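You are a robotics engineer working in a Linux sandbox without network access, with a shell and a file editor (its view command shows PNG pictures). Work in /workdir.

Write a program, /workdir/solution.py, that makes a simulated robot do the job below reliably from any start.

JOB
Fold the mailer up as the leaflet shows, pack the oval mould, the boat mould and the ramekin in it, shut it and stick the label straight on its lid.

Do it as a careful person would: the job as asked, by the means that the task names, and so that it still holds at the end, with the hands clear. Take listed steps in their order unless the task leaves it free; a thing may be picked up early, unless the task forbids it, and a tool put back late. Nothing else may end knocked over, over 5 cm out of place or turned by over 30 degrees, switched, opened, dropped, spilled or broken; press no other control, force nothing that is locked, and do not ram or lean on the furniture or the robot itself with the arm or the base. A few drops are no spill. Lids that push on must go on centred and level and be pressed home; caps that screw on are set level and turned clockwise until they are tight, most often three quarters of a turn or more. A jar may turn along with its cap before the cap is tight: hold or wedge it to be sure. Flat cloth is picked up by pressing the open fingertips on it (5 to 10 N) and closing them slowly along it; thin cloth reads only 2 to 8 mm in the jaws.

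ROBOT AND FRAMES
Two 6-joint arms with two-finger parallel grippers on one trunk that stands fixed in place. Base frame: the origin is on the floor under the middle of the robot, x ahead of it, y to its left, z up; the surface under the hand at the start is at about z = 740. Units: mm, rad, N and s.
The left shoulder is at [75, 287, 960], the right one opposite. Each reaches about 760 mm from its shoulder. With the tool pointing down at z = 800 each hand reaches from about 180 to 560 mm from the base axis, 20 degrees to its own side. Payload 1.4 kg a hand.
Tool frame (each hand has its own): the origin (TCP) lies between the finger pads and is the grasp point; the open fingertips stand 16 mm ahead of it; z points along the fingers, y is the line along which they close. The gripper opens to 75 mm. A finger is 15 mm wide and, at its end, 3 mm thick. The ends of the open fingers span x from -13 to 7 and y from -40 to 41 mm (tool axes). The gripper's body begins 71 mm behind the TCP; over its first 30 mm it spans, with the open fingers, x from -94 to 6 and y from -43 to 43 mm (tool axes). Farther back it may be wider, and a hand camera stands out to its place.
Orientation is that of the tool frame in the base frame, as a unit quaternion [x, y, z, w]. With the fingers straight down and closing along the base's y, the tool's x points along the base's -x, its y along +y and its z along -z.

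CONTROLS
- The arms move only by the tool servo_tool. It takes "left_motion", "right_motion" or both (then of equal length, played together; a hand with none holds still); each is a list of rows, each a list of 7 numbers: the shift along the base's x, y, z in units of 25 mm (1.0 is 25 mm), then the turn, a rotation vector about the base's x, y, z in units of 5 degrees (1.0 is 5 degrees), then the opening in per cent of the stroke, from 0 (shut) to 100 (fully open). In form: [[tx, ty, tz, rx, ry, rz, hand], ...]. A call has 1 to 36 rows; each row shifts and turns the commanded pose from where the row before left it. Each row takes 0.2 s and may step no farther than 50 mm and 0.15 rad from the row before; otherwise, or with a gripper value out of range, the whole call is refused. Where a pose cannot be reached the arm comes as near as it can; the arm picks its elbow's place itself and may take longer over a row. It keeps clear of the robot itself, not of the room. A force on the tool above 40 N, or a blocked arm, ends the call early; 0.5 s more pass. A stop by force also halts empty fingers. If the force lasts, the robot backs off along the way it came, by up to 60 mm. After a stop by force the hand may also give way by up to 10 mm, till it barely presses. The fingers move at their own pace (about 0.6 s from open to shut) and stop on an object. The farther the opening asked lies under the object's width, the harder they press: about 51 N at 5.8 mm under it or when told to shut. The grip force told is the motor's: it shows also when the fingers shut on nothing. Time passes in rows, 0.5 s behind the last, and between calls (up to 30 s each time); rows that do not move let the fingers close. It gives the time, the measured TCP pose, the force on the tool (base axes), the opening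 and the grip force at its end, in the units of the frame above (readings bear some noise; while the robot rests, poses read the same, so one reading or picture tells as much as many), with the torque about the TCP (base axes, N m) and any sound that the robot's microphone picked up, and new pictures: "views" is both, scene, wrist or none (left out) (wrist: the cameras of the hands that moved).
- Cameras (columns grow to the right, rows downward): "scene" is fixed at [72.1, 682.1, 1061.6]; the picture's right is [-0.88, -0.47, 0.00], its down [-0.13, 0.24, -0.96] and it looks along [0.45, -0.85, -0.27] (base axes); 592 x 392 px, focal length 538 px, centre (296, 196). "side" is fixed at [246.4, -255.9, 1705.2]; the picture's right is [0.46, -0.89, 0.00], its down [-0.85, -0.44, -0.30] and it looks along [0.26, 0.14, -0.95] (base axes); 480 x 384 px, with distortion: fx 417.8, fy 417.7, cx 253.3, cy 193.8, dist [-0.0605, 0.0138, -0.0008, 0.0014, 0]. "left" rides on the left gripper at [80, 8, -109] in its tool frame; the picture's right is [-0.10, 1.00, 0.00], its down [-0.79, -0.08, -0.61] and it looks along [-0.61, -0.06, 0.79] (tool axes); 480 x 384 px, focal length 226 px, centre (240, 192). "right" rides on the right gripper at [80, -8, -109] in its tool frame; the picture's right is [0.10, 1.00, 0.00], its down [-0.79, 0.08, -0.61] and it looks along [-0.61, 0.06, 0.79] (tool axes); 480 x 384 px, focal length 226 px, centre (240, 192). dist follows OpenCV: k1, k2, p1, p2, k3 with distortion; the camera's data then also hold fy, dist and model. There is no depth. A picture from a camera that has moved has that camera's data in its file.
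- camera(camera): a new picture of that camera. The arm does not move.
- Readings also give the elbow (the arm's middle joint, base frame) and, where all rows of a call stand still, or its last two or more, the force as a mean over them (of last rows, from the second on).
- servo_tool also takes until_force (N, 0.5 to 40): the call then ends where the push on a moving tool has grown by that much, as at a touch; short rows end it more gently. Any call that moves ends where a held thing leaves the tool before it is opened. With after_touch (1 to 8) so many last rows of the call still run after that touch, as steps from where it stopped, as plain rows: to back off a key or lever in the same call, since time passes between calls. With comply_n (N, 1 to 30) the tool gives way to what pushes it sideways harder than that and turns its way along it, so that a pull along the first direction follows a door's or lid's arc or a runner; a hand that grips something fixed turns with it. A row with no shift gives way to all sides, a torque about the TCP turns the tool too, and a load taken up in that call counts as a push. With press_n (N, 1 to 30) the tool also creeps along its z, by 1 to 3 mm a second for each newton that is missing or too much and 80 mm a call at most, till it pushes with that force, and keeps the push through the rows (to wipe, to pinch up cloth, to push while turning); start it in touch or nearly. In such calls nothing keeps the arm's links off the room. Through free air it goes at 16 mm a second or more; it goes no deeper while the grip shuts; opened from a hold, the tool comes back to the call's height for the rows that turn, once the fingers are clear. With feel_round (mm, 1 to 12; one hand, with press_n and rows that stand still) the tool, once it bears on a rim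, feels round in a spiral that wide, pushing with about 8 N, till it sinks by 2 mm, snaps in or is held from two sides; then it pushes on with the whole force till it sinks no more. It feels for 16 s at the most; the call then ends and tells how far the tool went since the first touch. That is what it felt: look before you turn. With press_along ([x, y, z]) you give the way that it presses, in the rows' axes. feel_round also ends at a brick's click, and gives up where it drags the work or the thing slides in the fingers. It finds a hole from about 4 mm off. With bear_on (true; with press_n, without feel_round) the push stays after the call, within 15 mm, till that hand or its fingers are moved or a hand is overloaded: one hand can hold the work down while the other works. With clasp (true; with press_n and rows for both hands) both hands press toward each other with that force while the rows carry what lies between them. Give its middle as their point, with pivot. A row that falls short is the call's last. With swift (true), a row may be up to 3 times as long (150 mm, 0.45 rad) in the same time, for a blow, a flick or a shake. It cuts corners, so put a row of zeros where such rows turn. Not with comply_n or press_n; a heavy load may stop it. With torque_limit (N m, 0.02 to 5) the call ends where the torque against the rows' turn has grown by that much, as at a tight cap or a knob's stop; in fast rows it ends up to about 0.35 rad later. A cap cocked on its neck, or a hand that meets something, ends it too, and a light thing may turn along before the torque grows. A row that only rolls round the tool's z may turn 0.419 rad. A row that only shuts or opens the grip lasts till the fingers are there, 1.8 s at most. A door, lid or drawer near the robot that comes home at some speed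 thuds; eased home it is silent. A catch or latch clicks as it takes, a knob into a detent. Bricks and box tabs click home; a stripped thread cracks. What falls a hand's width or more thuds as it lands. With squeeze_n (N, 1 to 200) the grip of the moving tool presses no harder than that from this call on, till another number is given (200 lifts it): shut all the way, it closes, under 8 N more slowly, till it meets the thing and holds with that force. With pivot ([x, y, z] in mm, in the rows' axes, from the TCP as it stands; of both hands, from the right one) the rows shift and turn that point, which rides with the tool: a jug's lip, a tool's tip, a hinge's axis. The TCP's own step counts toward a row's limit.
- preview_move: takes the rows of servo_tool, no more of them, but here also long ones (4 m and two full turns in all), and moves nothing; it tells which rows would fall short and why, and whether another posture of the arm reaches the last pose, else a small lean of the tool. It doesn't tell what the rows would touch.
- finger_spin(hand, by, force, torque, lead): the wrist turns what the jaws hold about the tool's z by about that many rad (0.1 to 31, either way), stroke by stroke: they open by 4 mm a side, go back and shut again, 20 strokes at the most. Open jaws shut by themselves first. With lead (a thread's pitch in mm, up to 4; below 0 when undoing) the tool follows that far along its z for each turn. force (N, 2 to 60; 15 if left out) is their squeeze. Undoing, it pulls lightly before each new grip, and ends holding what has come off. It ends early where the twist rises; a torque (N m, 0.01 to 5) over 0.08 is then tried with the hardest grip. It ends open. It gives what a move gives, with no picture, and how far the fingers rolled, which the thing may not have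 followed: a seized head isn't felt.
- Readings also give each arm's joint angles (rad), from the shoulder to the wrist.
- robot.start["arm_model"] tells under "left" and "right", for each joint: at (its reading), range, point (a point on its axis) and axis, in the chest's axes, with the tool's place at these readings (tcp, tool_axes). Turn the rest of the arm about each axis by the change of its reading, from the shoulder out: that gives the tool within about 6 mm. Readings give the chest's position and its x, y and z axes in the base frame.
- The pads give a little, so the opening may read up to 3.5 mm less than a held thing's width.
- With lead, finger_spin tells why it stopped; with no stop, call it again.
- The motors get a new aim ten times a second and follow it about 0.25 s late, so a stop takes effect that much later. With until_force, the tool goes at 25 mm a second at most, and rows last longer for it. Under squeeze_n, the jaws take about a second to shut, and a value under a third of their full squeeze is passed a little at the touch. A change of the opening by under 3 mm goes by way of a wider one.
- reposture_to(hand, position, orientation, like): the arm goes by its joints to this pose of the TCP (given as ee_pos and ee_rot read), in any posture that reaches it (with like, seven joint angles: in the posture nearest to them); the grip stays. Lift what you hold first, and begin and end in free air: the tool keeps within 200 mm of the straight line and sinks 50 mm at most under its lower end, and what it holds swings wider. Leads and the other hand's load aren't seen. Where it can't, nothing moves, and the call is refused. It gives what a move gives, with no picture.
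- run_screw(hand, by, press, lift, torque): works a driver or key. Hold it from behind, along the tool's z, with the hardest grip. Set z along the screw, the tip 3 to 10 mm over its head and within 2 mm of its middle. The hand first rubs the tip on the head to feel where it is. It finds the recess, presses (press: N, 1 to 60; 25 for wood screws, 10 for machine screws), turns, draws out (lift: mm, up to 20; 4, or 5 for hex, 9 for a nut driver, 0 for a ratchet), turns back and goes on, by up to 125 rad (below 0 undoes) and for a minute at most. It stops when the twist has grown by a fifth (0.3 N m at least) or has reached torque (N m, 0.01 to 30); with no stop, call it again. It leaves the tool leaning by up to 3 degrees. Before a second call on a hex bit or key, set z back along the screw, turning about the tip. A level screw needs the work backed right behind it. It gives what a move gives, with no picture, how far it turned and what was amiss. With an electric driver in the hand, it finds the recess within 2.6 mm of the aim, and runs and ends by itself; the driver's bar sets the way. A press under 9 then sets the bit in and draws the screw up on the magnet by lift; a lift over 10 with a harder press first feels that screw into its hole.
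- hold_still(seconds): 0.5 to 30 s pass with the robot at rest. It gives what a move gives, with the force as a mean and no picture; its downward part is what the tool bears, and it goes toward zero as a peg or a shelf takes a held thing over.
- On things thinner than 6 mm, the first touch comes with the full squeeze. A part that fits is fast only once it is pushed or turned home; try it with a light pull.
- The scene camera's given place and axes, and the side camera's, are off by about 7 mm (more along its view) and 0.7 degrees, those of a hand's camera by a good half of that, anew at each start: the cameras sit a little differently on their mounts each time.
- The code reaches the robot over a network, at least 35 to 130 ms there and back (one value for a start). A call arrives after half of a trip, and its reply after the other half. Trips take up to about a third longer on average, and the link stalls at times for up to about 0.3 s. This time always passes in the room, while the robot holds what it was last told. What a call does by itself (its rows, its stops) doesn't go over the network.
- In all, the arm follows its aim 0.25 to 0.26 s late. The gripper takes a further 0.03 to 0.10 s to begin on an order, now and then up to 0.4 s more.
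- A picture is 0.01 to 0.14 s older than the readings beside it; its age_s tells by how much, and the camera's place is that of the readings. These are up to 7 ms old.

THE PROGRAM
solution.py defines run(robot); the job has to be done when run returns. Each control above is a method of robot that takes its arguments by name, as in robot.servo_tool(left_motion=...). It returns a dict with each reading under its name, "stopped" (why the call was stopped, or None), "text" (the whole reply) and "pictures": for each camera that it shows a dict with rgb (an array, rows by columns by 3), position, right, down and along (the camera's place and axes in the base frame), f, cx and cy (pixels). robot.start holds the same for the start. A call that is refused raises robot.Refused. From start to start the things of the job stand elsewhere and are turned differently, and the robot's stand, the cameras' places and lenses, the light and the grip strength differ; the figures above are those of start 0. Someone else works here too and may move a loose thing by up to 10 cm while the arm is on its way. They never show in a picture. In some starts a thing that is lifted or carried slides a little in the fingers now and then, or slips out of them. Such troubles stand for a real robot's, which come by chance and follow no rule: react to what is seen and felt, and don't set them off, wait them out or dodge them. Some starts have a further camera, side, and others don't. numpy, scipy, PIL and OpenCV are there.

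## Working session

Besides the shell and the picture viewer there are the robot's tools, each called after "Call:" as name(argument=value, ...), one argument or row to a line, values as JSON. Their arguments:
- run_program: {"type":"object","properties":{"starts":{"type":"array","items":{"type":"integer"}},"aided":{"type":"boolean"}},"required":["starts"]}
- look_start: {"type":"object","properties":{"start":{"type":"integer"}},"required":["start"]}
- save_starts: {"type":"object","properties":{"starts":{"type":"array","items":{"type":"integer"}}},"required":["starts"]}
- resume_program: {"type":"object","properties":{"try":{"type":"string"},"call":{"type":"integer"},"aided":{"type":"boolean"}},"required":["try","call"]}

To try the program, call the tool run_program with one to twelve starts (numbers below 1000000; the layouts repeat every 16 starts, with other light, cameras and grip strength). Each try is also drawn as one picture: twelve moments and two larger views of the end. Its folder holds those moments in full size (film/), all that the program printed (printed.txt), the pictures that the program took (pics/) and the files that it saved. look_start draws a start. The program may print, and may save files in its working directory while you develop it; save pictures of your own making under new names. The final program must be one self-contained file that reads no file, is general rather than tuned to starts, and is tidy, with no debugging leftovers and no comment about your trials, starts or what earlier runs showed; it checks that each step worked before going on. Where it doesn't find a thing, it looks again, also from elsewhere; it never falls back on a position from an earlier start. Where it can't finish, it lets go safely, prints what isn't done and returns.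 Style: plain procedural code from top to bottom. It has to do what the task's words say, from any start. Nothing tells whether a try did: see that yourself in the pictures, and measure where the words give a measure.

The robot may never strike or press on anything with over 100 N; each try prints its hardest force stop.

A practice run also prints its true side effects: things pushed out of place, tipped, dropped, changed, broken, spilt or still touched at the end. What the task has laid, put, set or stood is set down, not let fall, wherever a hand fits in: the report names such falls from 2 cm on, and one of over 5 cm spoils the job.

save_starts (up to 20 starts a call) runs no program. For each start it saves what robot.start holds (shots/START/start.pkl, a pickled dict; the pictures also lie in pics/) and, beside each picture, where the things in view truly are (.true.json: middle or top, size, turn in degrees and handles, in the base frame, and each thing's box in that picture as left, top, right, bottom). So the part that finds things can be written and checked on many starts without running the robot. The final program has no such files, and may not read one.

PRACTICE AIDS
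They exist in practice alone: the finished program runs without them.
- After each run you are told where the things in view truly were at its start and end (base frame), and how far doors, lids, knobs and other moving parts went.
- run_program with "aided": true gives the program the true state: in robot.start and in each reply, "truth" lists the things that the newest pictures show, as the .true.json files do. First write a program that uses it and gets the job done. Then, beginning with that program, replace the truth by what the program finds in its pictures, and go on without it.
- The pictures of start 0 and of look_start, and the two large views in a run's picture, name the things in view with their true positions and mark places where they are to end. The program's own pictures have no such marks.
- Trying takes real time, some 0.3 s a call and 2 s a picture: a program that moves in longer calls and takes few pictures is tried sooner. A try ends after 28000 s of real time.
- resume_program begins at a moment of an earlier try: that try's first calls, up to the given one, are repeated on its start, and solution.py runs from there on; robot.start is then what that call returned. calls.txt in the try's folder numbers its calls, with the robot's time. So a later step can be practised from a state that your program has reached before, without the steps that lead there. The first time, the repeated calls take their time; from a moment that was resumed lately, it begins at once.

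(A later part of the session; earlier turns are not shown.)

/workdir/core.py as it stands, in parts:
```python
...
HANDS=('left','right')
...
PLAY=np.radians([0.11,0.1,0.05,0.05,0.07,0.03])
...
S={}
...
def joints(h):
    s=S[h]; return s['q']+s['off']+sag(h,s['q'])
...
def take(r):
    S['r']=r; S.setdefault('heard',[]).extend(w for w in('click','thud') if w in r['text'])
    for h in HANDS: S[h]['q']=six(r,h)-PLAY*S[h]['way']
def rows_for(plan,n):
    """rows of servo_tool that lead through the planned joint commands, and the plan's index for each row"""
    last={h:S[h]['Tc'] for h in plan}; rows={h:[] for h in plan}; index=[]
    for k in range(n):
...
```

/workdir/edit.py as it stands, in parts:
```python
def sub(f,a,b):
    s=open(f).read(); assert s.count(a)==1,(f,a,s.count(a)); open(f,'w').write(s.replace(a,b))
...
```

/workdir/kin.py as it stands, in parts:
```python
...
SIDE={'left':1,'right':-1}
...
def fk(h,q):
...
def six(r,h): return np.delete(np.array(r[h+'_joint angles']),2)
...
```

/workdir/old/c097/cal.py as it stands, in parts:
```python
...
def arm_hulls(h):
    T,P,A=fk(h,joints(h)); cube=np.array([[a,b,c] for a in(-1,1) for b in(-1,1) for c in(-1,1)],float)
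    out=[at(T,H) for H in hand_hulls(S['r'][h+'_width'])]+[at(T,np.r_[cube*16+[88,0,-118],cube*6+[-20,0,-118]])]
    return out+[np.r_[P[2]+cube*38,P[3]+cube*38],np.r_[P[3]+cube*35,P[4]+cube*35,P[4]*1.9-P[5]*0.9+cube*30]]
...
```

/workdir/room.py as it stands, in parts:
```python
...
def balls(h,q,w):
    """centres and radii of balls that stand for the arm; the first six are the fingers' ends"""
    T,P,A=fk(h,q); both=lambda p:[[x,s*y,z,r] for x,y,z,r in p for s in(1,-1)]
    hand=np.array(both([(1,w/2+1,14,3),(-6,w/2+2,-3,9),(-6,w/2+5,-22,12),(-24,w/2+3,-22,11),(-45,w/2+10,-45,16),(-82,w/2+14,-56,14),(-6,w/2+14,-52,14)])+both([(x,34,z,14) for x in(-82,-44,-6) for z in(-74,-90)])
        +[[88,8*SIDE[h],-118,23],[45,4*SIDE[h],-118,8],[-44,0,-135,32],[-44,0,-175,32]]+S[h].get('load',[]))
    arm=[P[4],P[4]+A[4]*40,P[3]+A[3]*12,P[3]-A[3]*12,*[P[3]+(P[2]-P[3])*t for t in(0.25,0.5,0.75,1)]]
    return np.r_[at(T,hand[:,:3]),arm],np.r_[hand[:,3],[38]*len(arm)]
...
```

```bash
cd /workdir && cat seen.py begin.py pre.py label.py
```

```text
from ops import *
from room import *
import pickle
VIEW=key((18,18,45),[-50,100,130])
OUT=key((10,40,45),[-20,190,130])
def brownness(rgb):
    a=balanced(rgb); return np.minimum(a[...,0]-a[...,2],4*(a[...,0]-a[...,1]))
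def fit_box(v,B,ang):
    """the box's pose that matches its outline in a picture: the share of the outline that does, the pose, the folds and the camera in the box's frame"""
    names=NAMES[1:]; start=np.array([ang.get(n,0.) for n in names]); x=np.zeros(9+len(names))
    spread=np.r_[8,8,4,[0.3]*3,[1.5]*3,[7 if ang.get(n) else 3 for n in names]]; moved=lambda x:B@pose(rotv([0,0,np.radians(x[2])]),[x[0],x[1],0])
    model=lambda x:(frames(dict(zip(names,start+x[9:]))),inv(moved(x))@nudge(v['C'],x[3:9]))
    for reach in(18,14,10,7,5,3,2,2):
        m=match_edges(v,*model(x),reach); w=2/reach/np.sqrt(1+(edge_gaps(*model(x),m)/(reach/3))**2)
        x=solve(lambda x:np.r_[edge_gaps(*model(x),m)*w,x/spread],x,1,0.01)
    return (np.abs(edge_gaps(*model(x),m))<1).sum()/max(m[4],60),moved(x),dict(zip(names,start+x[9:])),model(x)[1]
def search_box(v,B,ang):
    """poses far and wide round B at which the box would cover the card in the picture"""
    F=frames(ang)[SAMP[::5,0].astype(int)]; P=np.einsum('ijk,ik->ij',F[:,:3,:2],SAMP[::5,1:3]-4*SAMP[::5,3:5])+F[:,:3,3]
    card=np.where(v['mask']>0,0.6,colours(v['rgb'])[0]); g=np.stack(np.meshgrid(*[np.arange(-120,121,10.)]*2,[0]),-1).reshape(-1,1,3); found=[]
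    for a in range(-30,31,10):
        u=proj(v['C'],at(B@turned(a),P)+g); score=map_coordinates(card,[u[...,1],u[...,0]],order=0,cval=0.6).mean(1)
        found.append((score.max(),shifted(B@turned(a),g[score.argmax(),0])))
    return [B for _,B in sorted(found,key=lambda f:-f[0])[:3]]
def sight_box(v):
    """the best fit of the box in a picture, first where it was last and then round about"""
    v['f']=brownness(v['rgb']); fit=fit_box(v,S['box'],S['ang'])
    if fit[0]>0.65: return fit
    other=max((fit_box(v,B,S['ang']) for B in search_box(v,S['box'],S['ang'])),key=lambda f:f[0])
    return other if other[0]>fit[0]+0.1 else fit
def silhouette(C,ang):
    mask=np.zeros((384,480),np.uint8)
    draw_hulls(mask,C,[at(T,np.c_[poly,np.full(len(poly),THICK/2)]) for T,poly in zip(frames(ang),POLY)]); return mask
def fold_seen(v,fit,name):
    """a panel's angle: as fitted, unless card shows where it would stand at a smaller one"""
    _,_,ang,C=fit; votes=np.where(colours(v['rgb'])[0],1,-2)*(cv2.dilate(silhouette(C,ang),np.ones((7,7)))|v['mask']==0)
    return max([(100,ang[name])]+[((votes*silhouette(C,{**ang,name:a})).sum(),a) for a in np.arange(-60,ang[name],5.)])[1]
def apart(A_,B):
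    """how far two poses of the box differ at its sides"""
    return np.linalg.norm(at(A_,[[0,100,0],[0,-100,0]])-at(B,[[0,100,0],[0,-100,0]]),axis=1).max()
def observe(robot,h,slack=0,**folded):
    """look at the box with a free hand and note its pose, if that differs by more than slack; tells how far the named panels fall short of their angles"""
    S['ang'].update(folded); run_keys(robot,h,OUT,step=25,still=0); before=S['box']
    for k in(VIEW,mv(VIEW,0,30,70),mv(VIEW,-20,80,110)):
        run_keys(robot,h,k); v=look(robot,h); fit=sight_box(v)
        if fit[0]>0.35: break
    audit(robot,v,fit,folded)
    if fit[0]<=0.35: raise RuntimeError('the mailer is not to be seen')
    far=apart(fit[1],before); S['view']=v
    if far>30: go(robot,h,raised(S[h]['aim'],120))
    if far>slack: S['box']=fit[1]
    run_keys(robot,h,*[mv(OUT,z=120)]*int(far>30),OUT,step=25,still=0)
    return max([a-fold_seen(v,fit,name) for name,a in folded.items()],default=0)
def audit(robot,v,fit,folded):
    share,B,ang,_=fit; d=inv(S['box'])@B; out=dict(v=v,B0=S['box'],a0=dict(S['ang']),folded=folded); text=''
    if dev.R[0].known and 'G' in S:
        Bt=S['G']@true_box(); e=inv(Bt)@B; out.update(B=Bt,ang=angles()); text=f"err {e[:2,3]} {heading(e):.1f} "
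    print('obs',v['h'],round(share,2),'moved',d[:2,3],round(heading(d),1),text,*[f'{n}={fold_seen(v,fit,n):.0f}' for n in folded],*[f'{n}~{a:.0f}' for n,a in ang.items() if abs(a-S['ang'].get(n,0))>9])
    pickle.dump(out,open(f'obs{dev.R[0].n:03d}.pkl','wb'))
from pack import *
from seen import *
LOOKOUTS=[(R,480,-340),(L,450,230),(R,520,-200),(L,500,60),(R,400,-420),(L,330,280)]
def find_things(views):
    """tells whether the table, the label and the moulds all show in these pictures"""
    table=find_table(views); label=next((B for B in map(find_label,sorted(views,key=lambda v:v['C'][1,3])) if B is not None),None)
    if table is None or label is None: return False
    S.update(table=table,label=label,bare=bare_map(views,S['box']),moulds={})
    for name in list(MOULDS)[::-1]:
        share,B=max((find_mould(v,name) for v in views),key=lambda f:f[0]); print('found',name,share)
        if share<0.4: return False
        S['moulds'][name]=B
    return True
def survey(robot):
    """look round till all things are found"""
    S['ang']={}
    for k,(h,x,y) in enumerate(LOOKOUTS):
        az=np.degrees(np.arctan2(y-300*SIDE[h],x-60))
        go(robot,h,raised(rest(h),40),gaze(h,az,10,0,[x,y,TABLE],380),step=40,rstep=0.13); S['views'].append(look(robot,h)); go(robot,h,rest(h),step=40,rstep=0.13)
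        if k%2 and find_things(S['views']): return
    raise RuntimeError('not all things are to be seen')
def choose_places():
    """where the blank is first bent and where it is folded: clear of the neighbour, the feeder and the leaflet"""
    y=max(np.clip(at(S['table'],[100,495,0])[1],-45,0),S['label'][1,3]+325); edge=S['edge']=at(S['table'],[0,-S['table'][1,3],0])[0]
    x=np.clip(322,edge+122,edge+134) if edge<232 else np.clip(np.clip(368,edge+36,edge+84),322,390)
    S['first']=planar(x,max(y,-15),0); S['work']=planar(min(edge+155,max(edge+142,362),390),y,0); print('table',S['table'][:2,3],'first',S['first'][:2,3])
def blend(A_,B,t): return planar(*(A_[:2,3]*(1-t)+B[:2,3]*t),heading(A_)*(1-t)+heading(B)*t)
def clear_way(robot):
    """put aside the moulds that lie on the blank or in its way"""
    poses=[blend(a,b,t) for a,b in((S['box'],S['first']),(S['first'],planar(395,S['work'][1,3],0))) for t in np.linspace(0,1,7)]
    for name in list(MOULDS)[::-1]:
        h=SEATS[name][0]
        for _ in range(4):
            if swept(at(S['moulds'][name],mould_points(name)),poses).min()>(1 if _ else 10): break
            spy(robot,h,name); park(robot,h,name,poses)
    S['wanted']=None
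def see_blank(robot,h):
    B=S['box']; az=np.degrees(np.arctan2(B[1,3]-300*SIDE[h],B[0,3]-60))
    for tilt,dist in((20,260),(10,330)):
        travel(robot,h,gaze(h,az,tilt,0,at(B,[20,30*SIDE[h],0]),dist),0); v=look(robot,h)
        if measure_blank(v,B): S['box']=flatten(v['C']@inv(v['seen'])); return
    raise RuntimeError('the blank is not in sight')
def drag_hold(h,poses):
    """the hand's lean and a spot on the blank at which it has room in all these poses of the blank"""
    holds=[(att,[x,y*SIDE[h],THICK]) for x,y in((0,115),(32,115),(150,100)) for att in((5,22,45),(-5,22,80))]
    return max(holds,key=lambda hold:min(20,margin(h,[lean(h,*hold[0],at(B,hold[1])+[0,0,z]) for B in poses for z in(0,60)],0)))
def drag(robot,goal,F=10):
    """slide the flat blank under the fingertips of both hands"""
    start=S['box']; holds={h:drag_hold(h,[start,goal]) for h in HANDS}; spots={h:holds[h][1] for h in HANDS}
    T=lambda h,B,z=0:lean(h,*holds[h][0],at(B,spots[h])+[0,0,z])
    for h in HANDS: travel(robot,h,T(h,start,60),0)
    play(robot,{h:track(h,[T(h,start,10)]) for h in HANDS}); settle(robot,HANDS,2)
    play(robot,{h:track(h,[T(h,start)],step=5,still=0)+[(T(h,start),0,np.array([0,0,-F]))]*2 for h in HANDS})
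    way={h:at(goal,spots[h])-at(start,spots[h]) for h in HANDS}; pull={h:way[h]/(np.linalg.norm(way[h])+3)*0.45*F for h in HANDS}
    steps=np.linspace(0,1,int(max(map(np.linalg.norm,way.values()))/10)+2)[1:]
    for _ in range(4):
        play(robot,{h:[(T(h,blend(start,goal,t)),0,pull[h]-[0,0,F]) for t in[*steps,1]] for h in HANDS}); steps=[1]; lag={h:-miss(h)*[1,1,0] for h in HANDS}; print('drag',*lag.values(),*pull.values())
        if max(map(np.linalg.norm,lag.values()))<2.5: break
        for h in HANDS: pull[h]=pull[h]+np.clip(0.7*lag[h]/yielding(h,tip(h),lag[h]/np.linalg.norm(lag[h])),-3,3)
    play(robot,{h:track(h,[T(h,goal),T(h,goal,60)],step=15) for h in HANDS}); S['box']=goal
def straighten(robot):
    see_blank(robot,L)
    for beyond in(1.15,1.3,1.6,2,2):
        d=inv(S['first'])@S['box']; print('blank',d[:2,3],round(heading(d),1))
        if abs(d[0,3])<7 and abs(d[1,3])<12 and abs(heading(d))<4: return
        travel(robot,L,rest(L)); drag(robot,blend(S['box'],S['first'],beyond)); travel(robot,R,rest(R)); see_blank(robot,L)
def gauge():
    if dev.R[0].known: S['G']=S['box']@inv(true_box())
def prepare(robot):
    calibrate(robot); survey(robot); choose_places(); gauge(); mark('cal')
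    clear_way(robot); mark('clear')
from begin import *
def rubkey(t,N,steep):
    """the fingertip that lifts the blank's front edge by friction, raised by t about the back crease"""
    c,s=cs(t); return key((steep,12,90),[51.5-160*c,24,160*s-0.5],75,(N*c+1.2*s,0,1.2*c-N*s))
def liftkey(t):
    """the same fingertip once the edge rests on its pad"""
    x,z=under(51.5,160,t,18,ramp(t,[35,60],[16,24])); c,s=cs(t); N=ramp(t,[35,50],[3.5,1.2])
    return key((18,20,90),[x,24,z],ramp(t,[40,60],[75,30]),(N*c,0,0.3*N*s))
def heldkey(t,w):
    c,s=cs(t); return key((18,20,90),[39.8-103*c,24,33+103*s],w)
PIN=key((-17,50,60),[92,-24,3])
def touch_edge(robot,k,N):
    """set the fingertip on the table before the front edge and slide it up against the edge"""
    run_keys(robot,L,mv(k,-7,0,25),mv(k,-7,0,8),side=-1,step=10,tol=1.5)
    run_keys(robot,L,mv(k,-7,0,8),load(mv(k,-7),(0,0,-4)),side=-1,step=4)
    run_keys(robot,L,load(mv(k,-7),(0,0,-4)),load(k,(N+1,0,-3)),side=-1,step=2,still=2)
def lift_base(robot,N):
    """raise the blank's front half about the back crease; tells whether the fingers then hold the front wall"""
    steep=np.clip((S['box'][0,3]-318)/1.8,4,18); k=free(rubkey(0,0,steep)); log=lambda n:P(n,at_box(L,-1),W())
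    travel(robot,L,kpose(L,mv(k,-3,0,70),-1)[0],75); travel(robot,R,kpose(R,mv(PIN,z=55))[0],0); press(robot,R,PIN[:3],PIN[3:5],21)
    touch_edge(robot,k,N); run_keys(robot,L,*[rubkey(t,N,steep) for t in(0,2,4,8,16,25)],side=-1,step=6); log('up')
    run_keys(robot,L,*[rubkey(t,n,steep) for t,n in((25,N),(16,N),(9,N-1))],mv(k,-7,0,22),side=-1,step=6)
    touch_edge(robot,k,N-1); log('touch'); run_keys(robot,L,*[rubkey(t,N,steep) for t in(0,2,4,8,14,20)],liftkey(35),side=-1,step=6); log('on')
    run_keys(robot,L,*[liftkey(t) for t in np.linspace(35,62,6)],heldkey(66,25),heldkey(66,10),heldkey(66,0),side=-1,step=10,still=3); P('pinch',at_box(L,-1),S['r']['left_width'],W())
    run_keys(robot,R,mv(PIN,z=12),key((0,42,70),[105,90,70]),key((5,40,90),[60,150,130]),step=20)
    return on_card(L)
def prefold(robot):
    """bend the front wall up by lifting the base with it and laying the base down again"""
    for N in(5 if S['first'][0,3]<S['edge']+100 else 6.5,6.5,8,7,8):
        straighten(robot); mark('straight')
        if lift_base(robot,N): break
        travel(robot,R,rest(R))
    else: raise RuntimeError('the front edge cannot be lifted')
    run_keys(robot,L,*[heldkey(t,0) for t in np.linspace(66,0,8)],side=-1,step=12); P('down',at_box(L,-1),W())
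    S['box']=shifted(S['box'],bv([7,0,0])); carry(robot,L,S['work']); mark('pre')
from pre import *
def pinch_pose(B,x,z,y=0):
    """the tool's pose for a flat pinch at the near end of a label that lies along B's x"""
    Rm=rotv([0,np.radians(36),0])@tool(-30,90,-90,[0,0,0])[:3,:3]; return B@pose(Rm,np.array([x,y,z])-Rm@TIP)
HELD=inv(pinch_pose(np.eye(4),0,0))@pose(rotv([0,np.radians(36),0]),[0,0,0])@pose(np.eye(3),[29,0,0])
def tell(name):
    if not dev.R[0].known: return
    a=thing('label'); b=true_box(); print(name,at(inv(b),a['centre']),'yaw',round(a['yaw']+90-heading(b)),a['tilt'],a['foot_top_z'],'tip',where(R),where(L),b[:2,3])
def keep(v,name,B):
    im=v['rgb'].copy()
    for u in proj(v['C'],at(B,np.c_[label_outline()[0],np.zeros(48)])): cv2.circle(im,tuple(np.int32(u+0.5)),0,(255,0,0),-1)
    cv2.imwrite(name+'.png',im[...,::-1]); pickle.dump((v,B),open(name+'.pkl','wb'))
def seek_label(robot):
    for dist in(230,290):
        for T in lookouts(R,S['label'][:3,3],dist):
            travel(robot,R,T,75); B=find_label(look(robot,R))
            if B is not None: S['label']=B; return
    raise RuntimeError('the label is not to be seen')
def take_label(robot):
    """pinch the end of the label that stands out of the feeder and peel the label off"""
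    for _ in range(3):
        seek_label(robot); B=S['label']; travel(robot,R,pinch_pose(B,-75,70,10),24); go(robot,R,pinch_pose(B,-62,18,8),step=15)
        B=fit_label(look(robot,R),B,(9,5,4,2,2))
        if B is None: go(robot,R,pinch_pose(S['label'],-75,70,10)); print('no refit'); continue
        print('refit',(inv(S['label'])@B)[:3,3],heading(inv(S['label'])@B))
        go(robot,R,pinch_pose(B,-44,5),step=10,tol=1.5); go(robot,R,pinch_pose(B,-29,4),step=5,tol=1); jaw(robot,R,0)
        go(robot,R,pinch_pose(B,-27,20),pinch_pose(B,-28,45),pinch_pose(B,-40,80),step=6); go(robot,R,pinch_pose(B,-85,80),step=15); tell('taken')
        if fit_label(look(robot,R),B) is None: return
        jaw(robot,R,24)
    raise RuntimeError('the label does not come off the feeder')
ABOVE=key((-4,20,90),[40,40,170])
def see_label(robot,due,least):
    """where the left hand's camera sees the label, in the frame where it is due"""
    v=look(robot,L); keep(v,'held' if least<0.5 else 'stuck',due); seen=fit_label(v,due,(20,14,9,5,3,2),least,0.15)
    if seen is not None: d=inv(due)@seen; return shifted(turned(np.degrees(np.arctan2(-d[0,1],d[1,1]))),[d[0,3],d[1,3],0])
def lay_label(robot):
    """touch the label's far end to the lid, roll the rest down, and draw the fingers out while the other hand pins it"""
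    spot=lambda:S['box']@shifted(np.eye(4),[0,-17.5,61]); arc=lambda a:pinch_pose(spot(),26-57*cs(a)[0],57*cs(a)[1]+6); a=(-4,28,90); aside=key(a,[40,130,140])
    observe(robot,L,slack=9); run_keys(robot,L,OUT,aside); travel(robot,R,raised(arc(38),45)); go(robot,R,raised(arc(38),14),step=12,tol=1); tell('over')
    run_keys(robot,L,aside,ABOVE,step=25); slip=see_label(robot,true_pose(R)@HELD,0.3); trim=np.eye(4)
    if slip is not None: print('trim',slip[:2,3],heading(slip)); slip[:2,3]-=np.clip(slip[:2,3],-5,5); trim=HELD@inv(slip)@inv(HELD)
    go(robot,R,raised(arc(38),10)@trim,step=5,tol=1); go(robot,R,*[arc(t)@trim for t in(38,28,16,4)],step=4); tell('laid')
    press(robot,L,a,[25,-20],14,z=60); jaw(robot,R,8); T=S[R]['aim']
    go(robot,R,shifted(T,bv([-24,0,0])),step=2); tell('out'); run_keys(robot,L,key(a,[25,-20,60]),key(a,[28,-20,85]),ABOVE,aside,step=20)
    go(robot,R,shifted(T,bv([-35,-30,45])),step=15); travel(robot,R,rest(R)); run_keys(robot,L,aside,ABOVE,key(a,[15,-20,85]),step=25)
    for x in(9,-9,-28):
        run_keys(robot,L,key(a,[at_box(L)[0],-20,72]),key(a,[x,-20,72]),key(a,[x,-20,60]),key(a,[x,-20,60],0,(0,0,-9)),step=6,still=2)
    run_keys(robot,L,key(a,[-28,-20,75]),ABOVE,step=20); off=see_label(robot,spot(),0.6); tell('end')
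    run_keys(robot,L,ABOVE,aside,step=25)
    if off is None: raise RuntimeError('the label is not seen on the lid')
    print('label',off[:2,3],heading(off))
    if np.abs(off[:2,3]).max()>20 or abs(heading(off))>10: raise RuntimeError('the label has stuck askew')
def stick_label(robot):
    take_label(robot); mark('label'); lay_label(robot)
```

```bash
cd /workdir && cat dev.py mk.sh sum.sh rd.sh edit.py dry.py; grep -n "def arm_hulls" -A14 cal.py; cat kin.py
```

```text
import sys,pickle,os,builtins,time,traceback
import numpy as np, devlog, core
np.set_printoptions(precision=1,suppress=True,linewidth=200)
R=[None]; SEEN={}
def short(n): return n[7:].replace('left ','L').replace('right ','R').replace('front ear','fear').replace('back ear','bear').replace(' wall','').replace('wall ','').replace('lid wing','wing').replace('tuck ','')
def truth():
    t=R[0].last.get('truth') or []
    return ' '.join(f"{short(a['name'])}={a['now']:.0f}" for a in sorted(t,key=lambda a:short(a['name'])) if 'now' in a and abs(SEEN.get(a['name'],0)-a['now'])>1.5 and not SEEN.update({a['name']:a['now']}))+' '+' '.join(f"@{a['centre']} {a['yaw']+90:.0f} t{a['tilt']}" for a in t if a['name']=='mailer')
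def P(*a): print(*a,truth())
def mark(name):
    pickle.dump((R[0].n,core.S),open(f'mark_{name}.pkl','wb')); print('MARK',name)
def launch(robot,fn,resume=None):
    robot=devlog.Proxy(robot); R[0]=robot; f=open('out.txt','w'); t0=time.time()
    builtins.print=lambda *a,**k:(f.write(' '.join(map(str,(robot.n,)+a))+'\n'),f.flush())
    for m in list(sys.modules.values()):
        if getattr(m,'__file__','') and str(m.__file__).startswith('/workdir/') and hasattr(m,'mark'): m.mark=mark; m.note=P
    watch()
    if resume:
        robot.n,s=pickle.load(open(resume,'rb')); core.S.update(s)
    else: core.begin(robot.start)
    try: fn(robot)
    except Exception: print(traceback.format_exc())
    mark('end'); print('END real',round(time.time()-t0),'cpu',round(time.process_time()),'sim',robot.last.get('time_s'))
def watch():
    import room
    play=core.play
    def watched(robot,tracks,*a,**k):
        if 'first' in core.S:
            for h,t in tracks.items():
                q=core.joints(h); least={}
                for T,w,F in t[::2]+t[-1:]:
                    q=core.ik(h,T,q)[0]
                    for n,g in room.room_gap(h,q,w,6,True).items(): least[n]=min(least.get(n,99),g)
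                near={n:g for n,g in least.items() if g<6 and n not in('box','lid','table')}
                if near: print('NEAR',h,near)
        return play(robot,tracks,*a,**k)
    for m in list(sys.modules.values()):
        if str(getattr(m,'__file__','')).startswith('/workdir/') and getattr(m,'play',None) is play: m.play=watched
#!/bin/bash
# usage: mk.sh module func [run mark]   -> writes stub; prints call number for resume
RES=None
if [ -n "$3" ]; then RES="'/workdir/runs/$3/mark_$4.pkl'"; python3 -c "import pickle;print('resume call',pickle.load(open($RES,'rb'))[0])"; fi
cat > /workdir/solution.py <<EE
import sys,os
os.environ['OPENBLAS_NUM_THREADS']='1'
sys.path.insert(0,'/workdir')
import dev,$1
def run(robot): dev.launch(robot,$1.$2,$RES)
EE
#!/bin/bash
# short summary of the newest run(s)
n=${1:-$(ls /workdir/runs | tail -1 | cut -c1-3)}
for d in /workdir/runs/${n}_*; do echo "== $(basename $d): $(grep ' MARK _' $d/out.txt | tail -1) | $(grep -h 'Error' $d/out.txt | tail -1 | cut -c1-100) | $(grep ' END' $d/out.txt) | stops $(grep -c 'STOP.*force' $d/out.txt) notes $(grep -c NOTE $d/out.txt)"; done
#!/bin/bash
# rd.sh run_dir from_mark [lines]
awk "/MARK $2/{f=1} f" /workdir/runs/$1/out.txt | grep -v 'swing\|creep\|File\|\^\^\|^    \|NOTE\|NEAR' | sed 's/ @\[.*//' | cut -c1-${W:-150} | head -${3:-400}
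def sub(f,a,b):
    s=open(f).read(); assert s.count(a)==1,(f,a,s.count(a)); open(f,'w').write(s.replace(a,b))
def block(f,first,nxt,new):
    s=open(f).read(); i=s.index(first); j=s.index(nxt,i+1) if nxt else len(s); open(f,'w').write(s[:i]+new+s[j:])
import sys,pickle,builtins,time,traceback,types
import chain,core,dev,room,begin,seen,pack,label,lid,steps,pre,ops,cal,find
from chain import *
MODS=[sys.modules[n] for n in 'chain core room begin seen pack label lid steps pre ops cal find'.split()]; REP={}
def put(name,f):
    for m in MODS: setattr(m,name,f)
def who():
    f=sys._getframe(2)
    while f.f_code.co_name in('go','run_keys','travel','both','press','push','settle','fplay','carry'): f=f.f_back
    return f.f_code.co_name
def note(k,v): k=(who(),k); REP[k]=min(REP.get(k,1e9),round(v))
def fplay(robot,tracks,*a,**k):
    n=max(map(len,tracks.values())); q={h:joints(h) for h in HANDS}; w={h:S[h]['grip'] for h in HANDS}
    for i in [*range(0,n,2),n-1]:
        for h,t in tracks.items():
            T,w[h],F=t[min(i,len(t)-1)]; q[h],e=ik(h,T,q[h]); read=q[h]-S[h]['off']; over=np.maximum(read-HI,LO-read).max()
            if e>2: note(h[0]+' reach',-e)
            if over>0.01: note(h[0]+' limit',-np.degrees(over))
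            for name,g in room_gap(h,q[h],w[h],6,True).items():
                if g<6 and name not in('box','lid'): note(h[0]+' '+name,g)
                if g<-5 and name=='feeder' and 'V' in sys.argv[0]+__import__('os').environ.get('V',''): out(who(),at(inv(S['box'])@T,TIP).round(),g,S['label'][:3,3].round(),round(heading(S['label'])),S['table'][:2,3].round())
        g=arms_gap(L,q[L],w[L],balls(R,q[R],w[R]))
        if g<0: note('arms',g)
    for h,t in tracks.items():
        S[h].update(q=q[h]-S[h]['off']-sag(h,q[h]),aim=t[-1][0],grip=t[-1][1],F=t[-1][2]); S['r'][h+'_width']=max(t[-1][1],2.5)
    S['heard']=['click']; return S['r']
def fjaw(robot,h,w): S[h]['grip']=w; S['r'][h+'_width']=max(w,2.5); S['heard']=['click']; return w,0
put('play',fplay); put('jaw',fjaw); put('settle',lambda *a:None); put('look',lambda r,h:{}); put('P',lambda *a:None); put('W',lambda:''); put('A',lambda *a:''); put('mark',lambda n:None)
put('packed',lambda n:1); put('sight_box',lambda v:(1,S['box'],S['ang'],None)); put('audit',lambda *a:None); put('fold_seen',lambda v,f,n:S['ang'][n]); put('tinted',lambda v:v); put('keep',lambda *a:None)
put('find_mould',lambda v,n,*a:(1,S['moulds'][n])); put('fit_mould',lambda v,n,B,*a:(B,1)); put('find_label',lambda v:S['label']); put("fit_label",lambda v,B,*a:B if a else None); put('measure_blank',lambda v,B:v.update(C=B,seen=np.eye(4)) or True)
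dev.R[0]=types.SimpleNamespace(known={},n=0); out=sys.stdout.write; out=lambda *a:sys.stdout.write(" ".join(map(str,a))+"\n"); put('print',lambda *a,**k:None)
for s in sys.argv[1:]:
    S.clear(); S.update(pickle.load(open(f'/workdir/pics/S{s.rstrip("f")}.pkl','rb'))); REP.clear(); t0=time.time(); S['ang']={}; S['wanted']=None
    if s[-1]=='f': S['table'][0,3]=354; S['box'][0,3]=440
    choose_places(); edge=S['table'][0,3]; y=S['work'][1,3]
    S['r']={h+k:75 for h in HANDS for k in('_width','_grip_force','_ft_force')}
    for h in HANDS: S[h].update(q=reach(h,rest(h))-S[h]['off'],grip=75,F=np.zeros(3),aim=rest(h))
    try:
        for h in HANDS: travel(None,h,rest(h))
        clear_way(None)
        for step in STEPS[1:]: step(None)
        for h in HANDS: travel(None,h,rest(h))
    except Exception: out(traceback.format_exc()[-500:])
    out('==',s,round(edge),round(y),round(time.time()-t0),'; '.join(f'{a}:{b} {v}' for (a,b),v in REP.items()))
9:def arm_hulls(h):
10-    T,P,_=fk(h,joints(h)); cube=np.array([[a,b,c] for a in(-1,1) for b in(-1,1) for c in(-1,1)],float)
11-    out=[at(T,H) for H in hand_hulls(S['r'][h+'_width'])]+[at(T,np.r_[cube*16+[88,0,-118],cube*6+[-20,0,-118]])]
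12-    return out+[np.r_[P[2]+cube*38,P[3]+cube*38],np.r_[P[3]+cube*35,P[4]+cube*35,P[4]*1.9-P[5]*0.9+cube*30]]
13-def view_of(h,pic):
14-    M=S[h].get('mount',MOUNT[h]); C=true_pose(h)@M
15-    own=np.zeros((384,480),np.uint8); draw_hulls(own,M,hand_hulls(S['r'][h+'_width']))
16-    mask=cv2.dilate(own,np.ones((9,9) if 'mount' in S[h] else (25,25))); mask[:4]=mask[-4:]=1; mask[:,:4]=mask[:,-4:]=1
17-    other=np.zeros_like(own); draw_hulls(other,C,arm_hulls(OTHER[h])); mask|=cv2.dilate(other,np.ones((9,9)))
18-    return dict(h=h,rgb=pic['rgb'],f=cardness(pic['rgb']),mask=mask,q=S[h]['q']+sag(h,S[h]['q']),C=C,width=S['r'][h+'_width'])
19-def look(robot,h):
20-    for _ in range(5):
21-        before=six(S['r'],h); take(robot.hold_still(seconds=0.5))
22-        if np.abs(six(S['r'],h)-before).max()<0.006: break
23-    r=robot.camera(camera=h); return view_of(h,r['pictures'][h])
import numpy as np
from scipy.spatial.transform import Rotation as Rot
SIDE={'left':1,'right':-1}
LO=np.array([-2.583,-1.535,0.035,-1.535,0.035,-2.059]); HI=np.array([3.019,2.059,3.054,1.535,3.106,2.059])
Q0=np.array([0,0,np.pi/2,0,np.pi/2,0])
def rotv(v):
    a=np.sqrt(v[0]*v[0]+v[1]*v[1]+v[2]*v[2])
    if a<1e-12: return np.eye(3)
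    x,y,z=v[0]/a,v[1]/a,v[2]/a; K=np.array([[0,-z,y],[z,0,-x],[-y,x,0]])
    return np.eye(3)+np.sin(a)*K+(1-np.cos(a))*K@K
def logr(R): return Rot.from_matrix(R).as_rotvec()
def pose(R,p):
    T=np.eye(4);T[:3,:3]=R;T[:3,3]=p;return T
def inv(T): return pose(T[:3,:3].T,-T[:3,:3].T@T[:3,3])
def fk(h,q):
    s=SIDE[h]
    P=np.array([[60,0,919.],[80,0,960],[80,0,1224],[325,0,1284],[399,0,1284],[434.3,0,1284]])+[0,300*s,0]
    A=np.array([[0,0,-s],[0,1,0],[0,1,0],[0,1,0],[0,0,s],[-s,0,0.]])
    R=np.eye(3);t=np.zeros(3);Pw=[];Aw=[]
    for j in range(6):
        Pw.append(R@P[j]+t);Aw.append(R@A[j])
        r=rotv(A[j]*(q[j]-Q0[j])); t=t+R@(P[j]-r@P[j]); R=R@r
    T=pose(R@np.array([[0,0,1],[0,1,0],[-1,0,0.]]),R@np.array([565.3,300*s,1240])+t)
    return T,np.array(Pw),np.array(Aw)
def jac(T,P,A): return np.vstack([np.cross(A,T[:3,3]-P).T,A.T])
def ik(h,Tg,q=None,n=60):
    q=np.array([0.5,0.5,1.2,1.0,1.57,0.]) if q is None else np.array(q,float)
    W=np.array([1,1,1,200,200,200.])
    for _ in range(n):
        T,P,A=fk(h,q); e=np.r_[Tg[:3,3]-T[:3,3],logr(Tg[:3,:3]@T[:3,:3].T)]*W
        if np.abs(e).max()<0.02: break
        J=jac(T,P,A)*W[:,None]
        d=np.linalg.solve(J.T@J+100*np.eye(6),J.T@e); d*=min(1,0.4/np.abs(d).max())
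        q=np.clip(q+d,LO,HI)
    return q,np.linalg.norm(e)
def six(r,h): return np.delete(np.array(r[h+'_joint angles']),2)
def readpose(r,h): return pose(Rot.from_quat(r[h+'_ee_rot']).as_matrix(),r[h+'_ee_pos'])
def campose(c): return pose(np.column_stack([c['right'],c['down'],c['along']]),c['position'])
```

```bash
cd /workdir && ls runs | tail -22; ls runs/105_start65 runs/105_start67 | head -40
```

```text
104_start52
104_start53
104_start54
104_start55
105_start56
105_start57
105_start58
105_start59
105_start60
105_start61
105_start62
105_start63
105_start64
105_start65
105_start66
105_start67
106_start56
106_start61
106_start63
106_start65
106_start67
107_start56
runs/105_start65:
calls.txt
film.png
printed.txt
solution.py

runs/105_start67:
calls.txt
film.png
printed.txt
solution.py
```

```bash
cd /workdir && mkdir -p old/c11 && cp *.py old/c11/ && cat > /tmp/e.py <<'EOF'
from edit import sub,block
sub('room.py',"arm=[P[4],P[4]+A[4]*40,P[3]+A[3]*12","arm=[P[4],P[4]+A[4]*SIDE[h]*35,P[4]+A[4]*SIDE[h]*68,P[3]+A[3]*12")
sub('cal.py',"T,P,_=fk(h,joints(h)); cube=","T,P,A=fk(h,joints(h)); cube=")
sub('cal.py',"P[4]*1.9-P[5]*0.9+cube*30]]","P[4]*1.9-P[5]*0.9+cube*30,P[4]+A[4]*SIDE[h]*60+cube*30]]")
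sub('core.py',"    for h in HANDS: S[h]['q']=six(r,h)-PLAY*S[h]['way']\n","    for h in HANDS: S[h]['q']=six(r,h)-PLAY*S[h]['way']\n    if 'leant' in r['text']: print('LEANT',r['text'][max(r['text'].index('leant')-30,0):][:90].replace('\\n',' ')) #dev\n")
EOF
PYTHONPATH=. python3 /tmp/e.py && time python3 dry.py 0 3 4 6 8 9 12 15
```

```text
== 0 264 0 12 park:l table -2; observe:arms -14; sweep_ear:arms -10; roll_side:arms -4; tuck:arms -2; stow:r table 2; stow:l table 1; take_label:r feeder -2
== 3 238 -45 11 park:l table -2; observe:arms -13; fold_back:r leaflet -2; sweep_ear:arms -10; roll_side:arms -4; tuck:arms -2; stow:r table 2; stow:l table 1; take_label:r feeder -2
== 4 294 -2 11 park:l table -2; observe:arms -14; sweep_ear:arms -10; roll_side:arms -4; tuck:arms -2; stow:r table 2; stow:l table 1; take_label:r feeder -2
== 6 237 -44 12 park:l table -2; observe:arms -13; fold_back:r leaflet -3; sweep_ear:arms -10; roll_side:arms -4; tuck:arms -2; park:r table -2; stow:r table 2; stow:l table 1; take_label:r feeder -2
== 8 200 -39 10 park:l table -2; observe:arms -12; fold_back:r leaflet -13; sweep_ear:r feeder 4; sweep_ear:arms -10; roll_side:arms -4; tuck:arms -2; raise_side:r feeder 3; roll_side:r feeder 1; park:r table -2; stow:r table 2; stow:l table 1; take_label:r feeder -2
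== 9 292 -45 11 park:l table -2; see_blank:arms -15; straighten:arms -2; observe:arms -13; sweep_ear:arms -10; roll_side:arms -4; tuck:arms -2; stow:r table 2; stow:l table 1; take_label:r feeder -2
== 12 310 0 9 park:l table -2; park:r table -2; observe:arms -14; sweep_ear:arms -10; roll_side:arms -4; tuck:arms -2; stow:r table 2; stow:l table 1; take_label:r feeder -2
== 15 198 39 9 park:l table -2; observe:arms -14; fold_back:r leaflet -11; sweep_ear:arms -10; roll_side:arms -4; tuck:arms -2; raise_side:r feeder 3; roll_side:r feeder -2; stow:r table 2; stow:l table 1; take_label:r feeder -2
real	1m25.606s
user	1m25.110s
sys	0m0.287s
```

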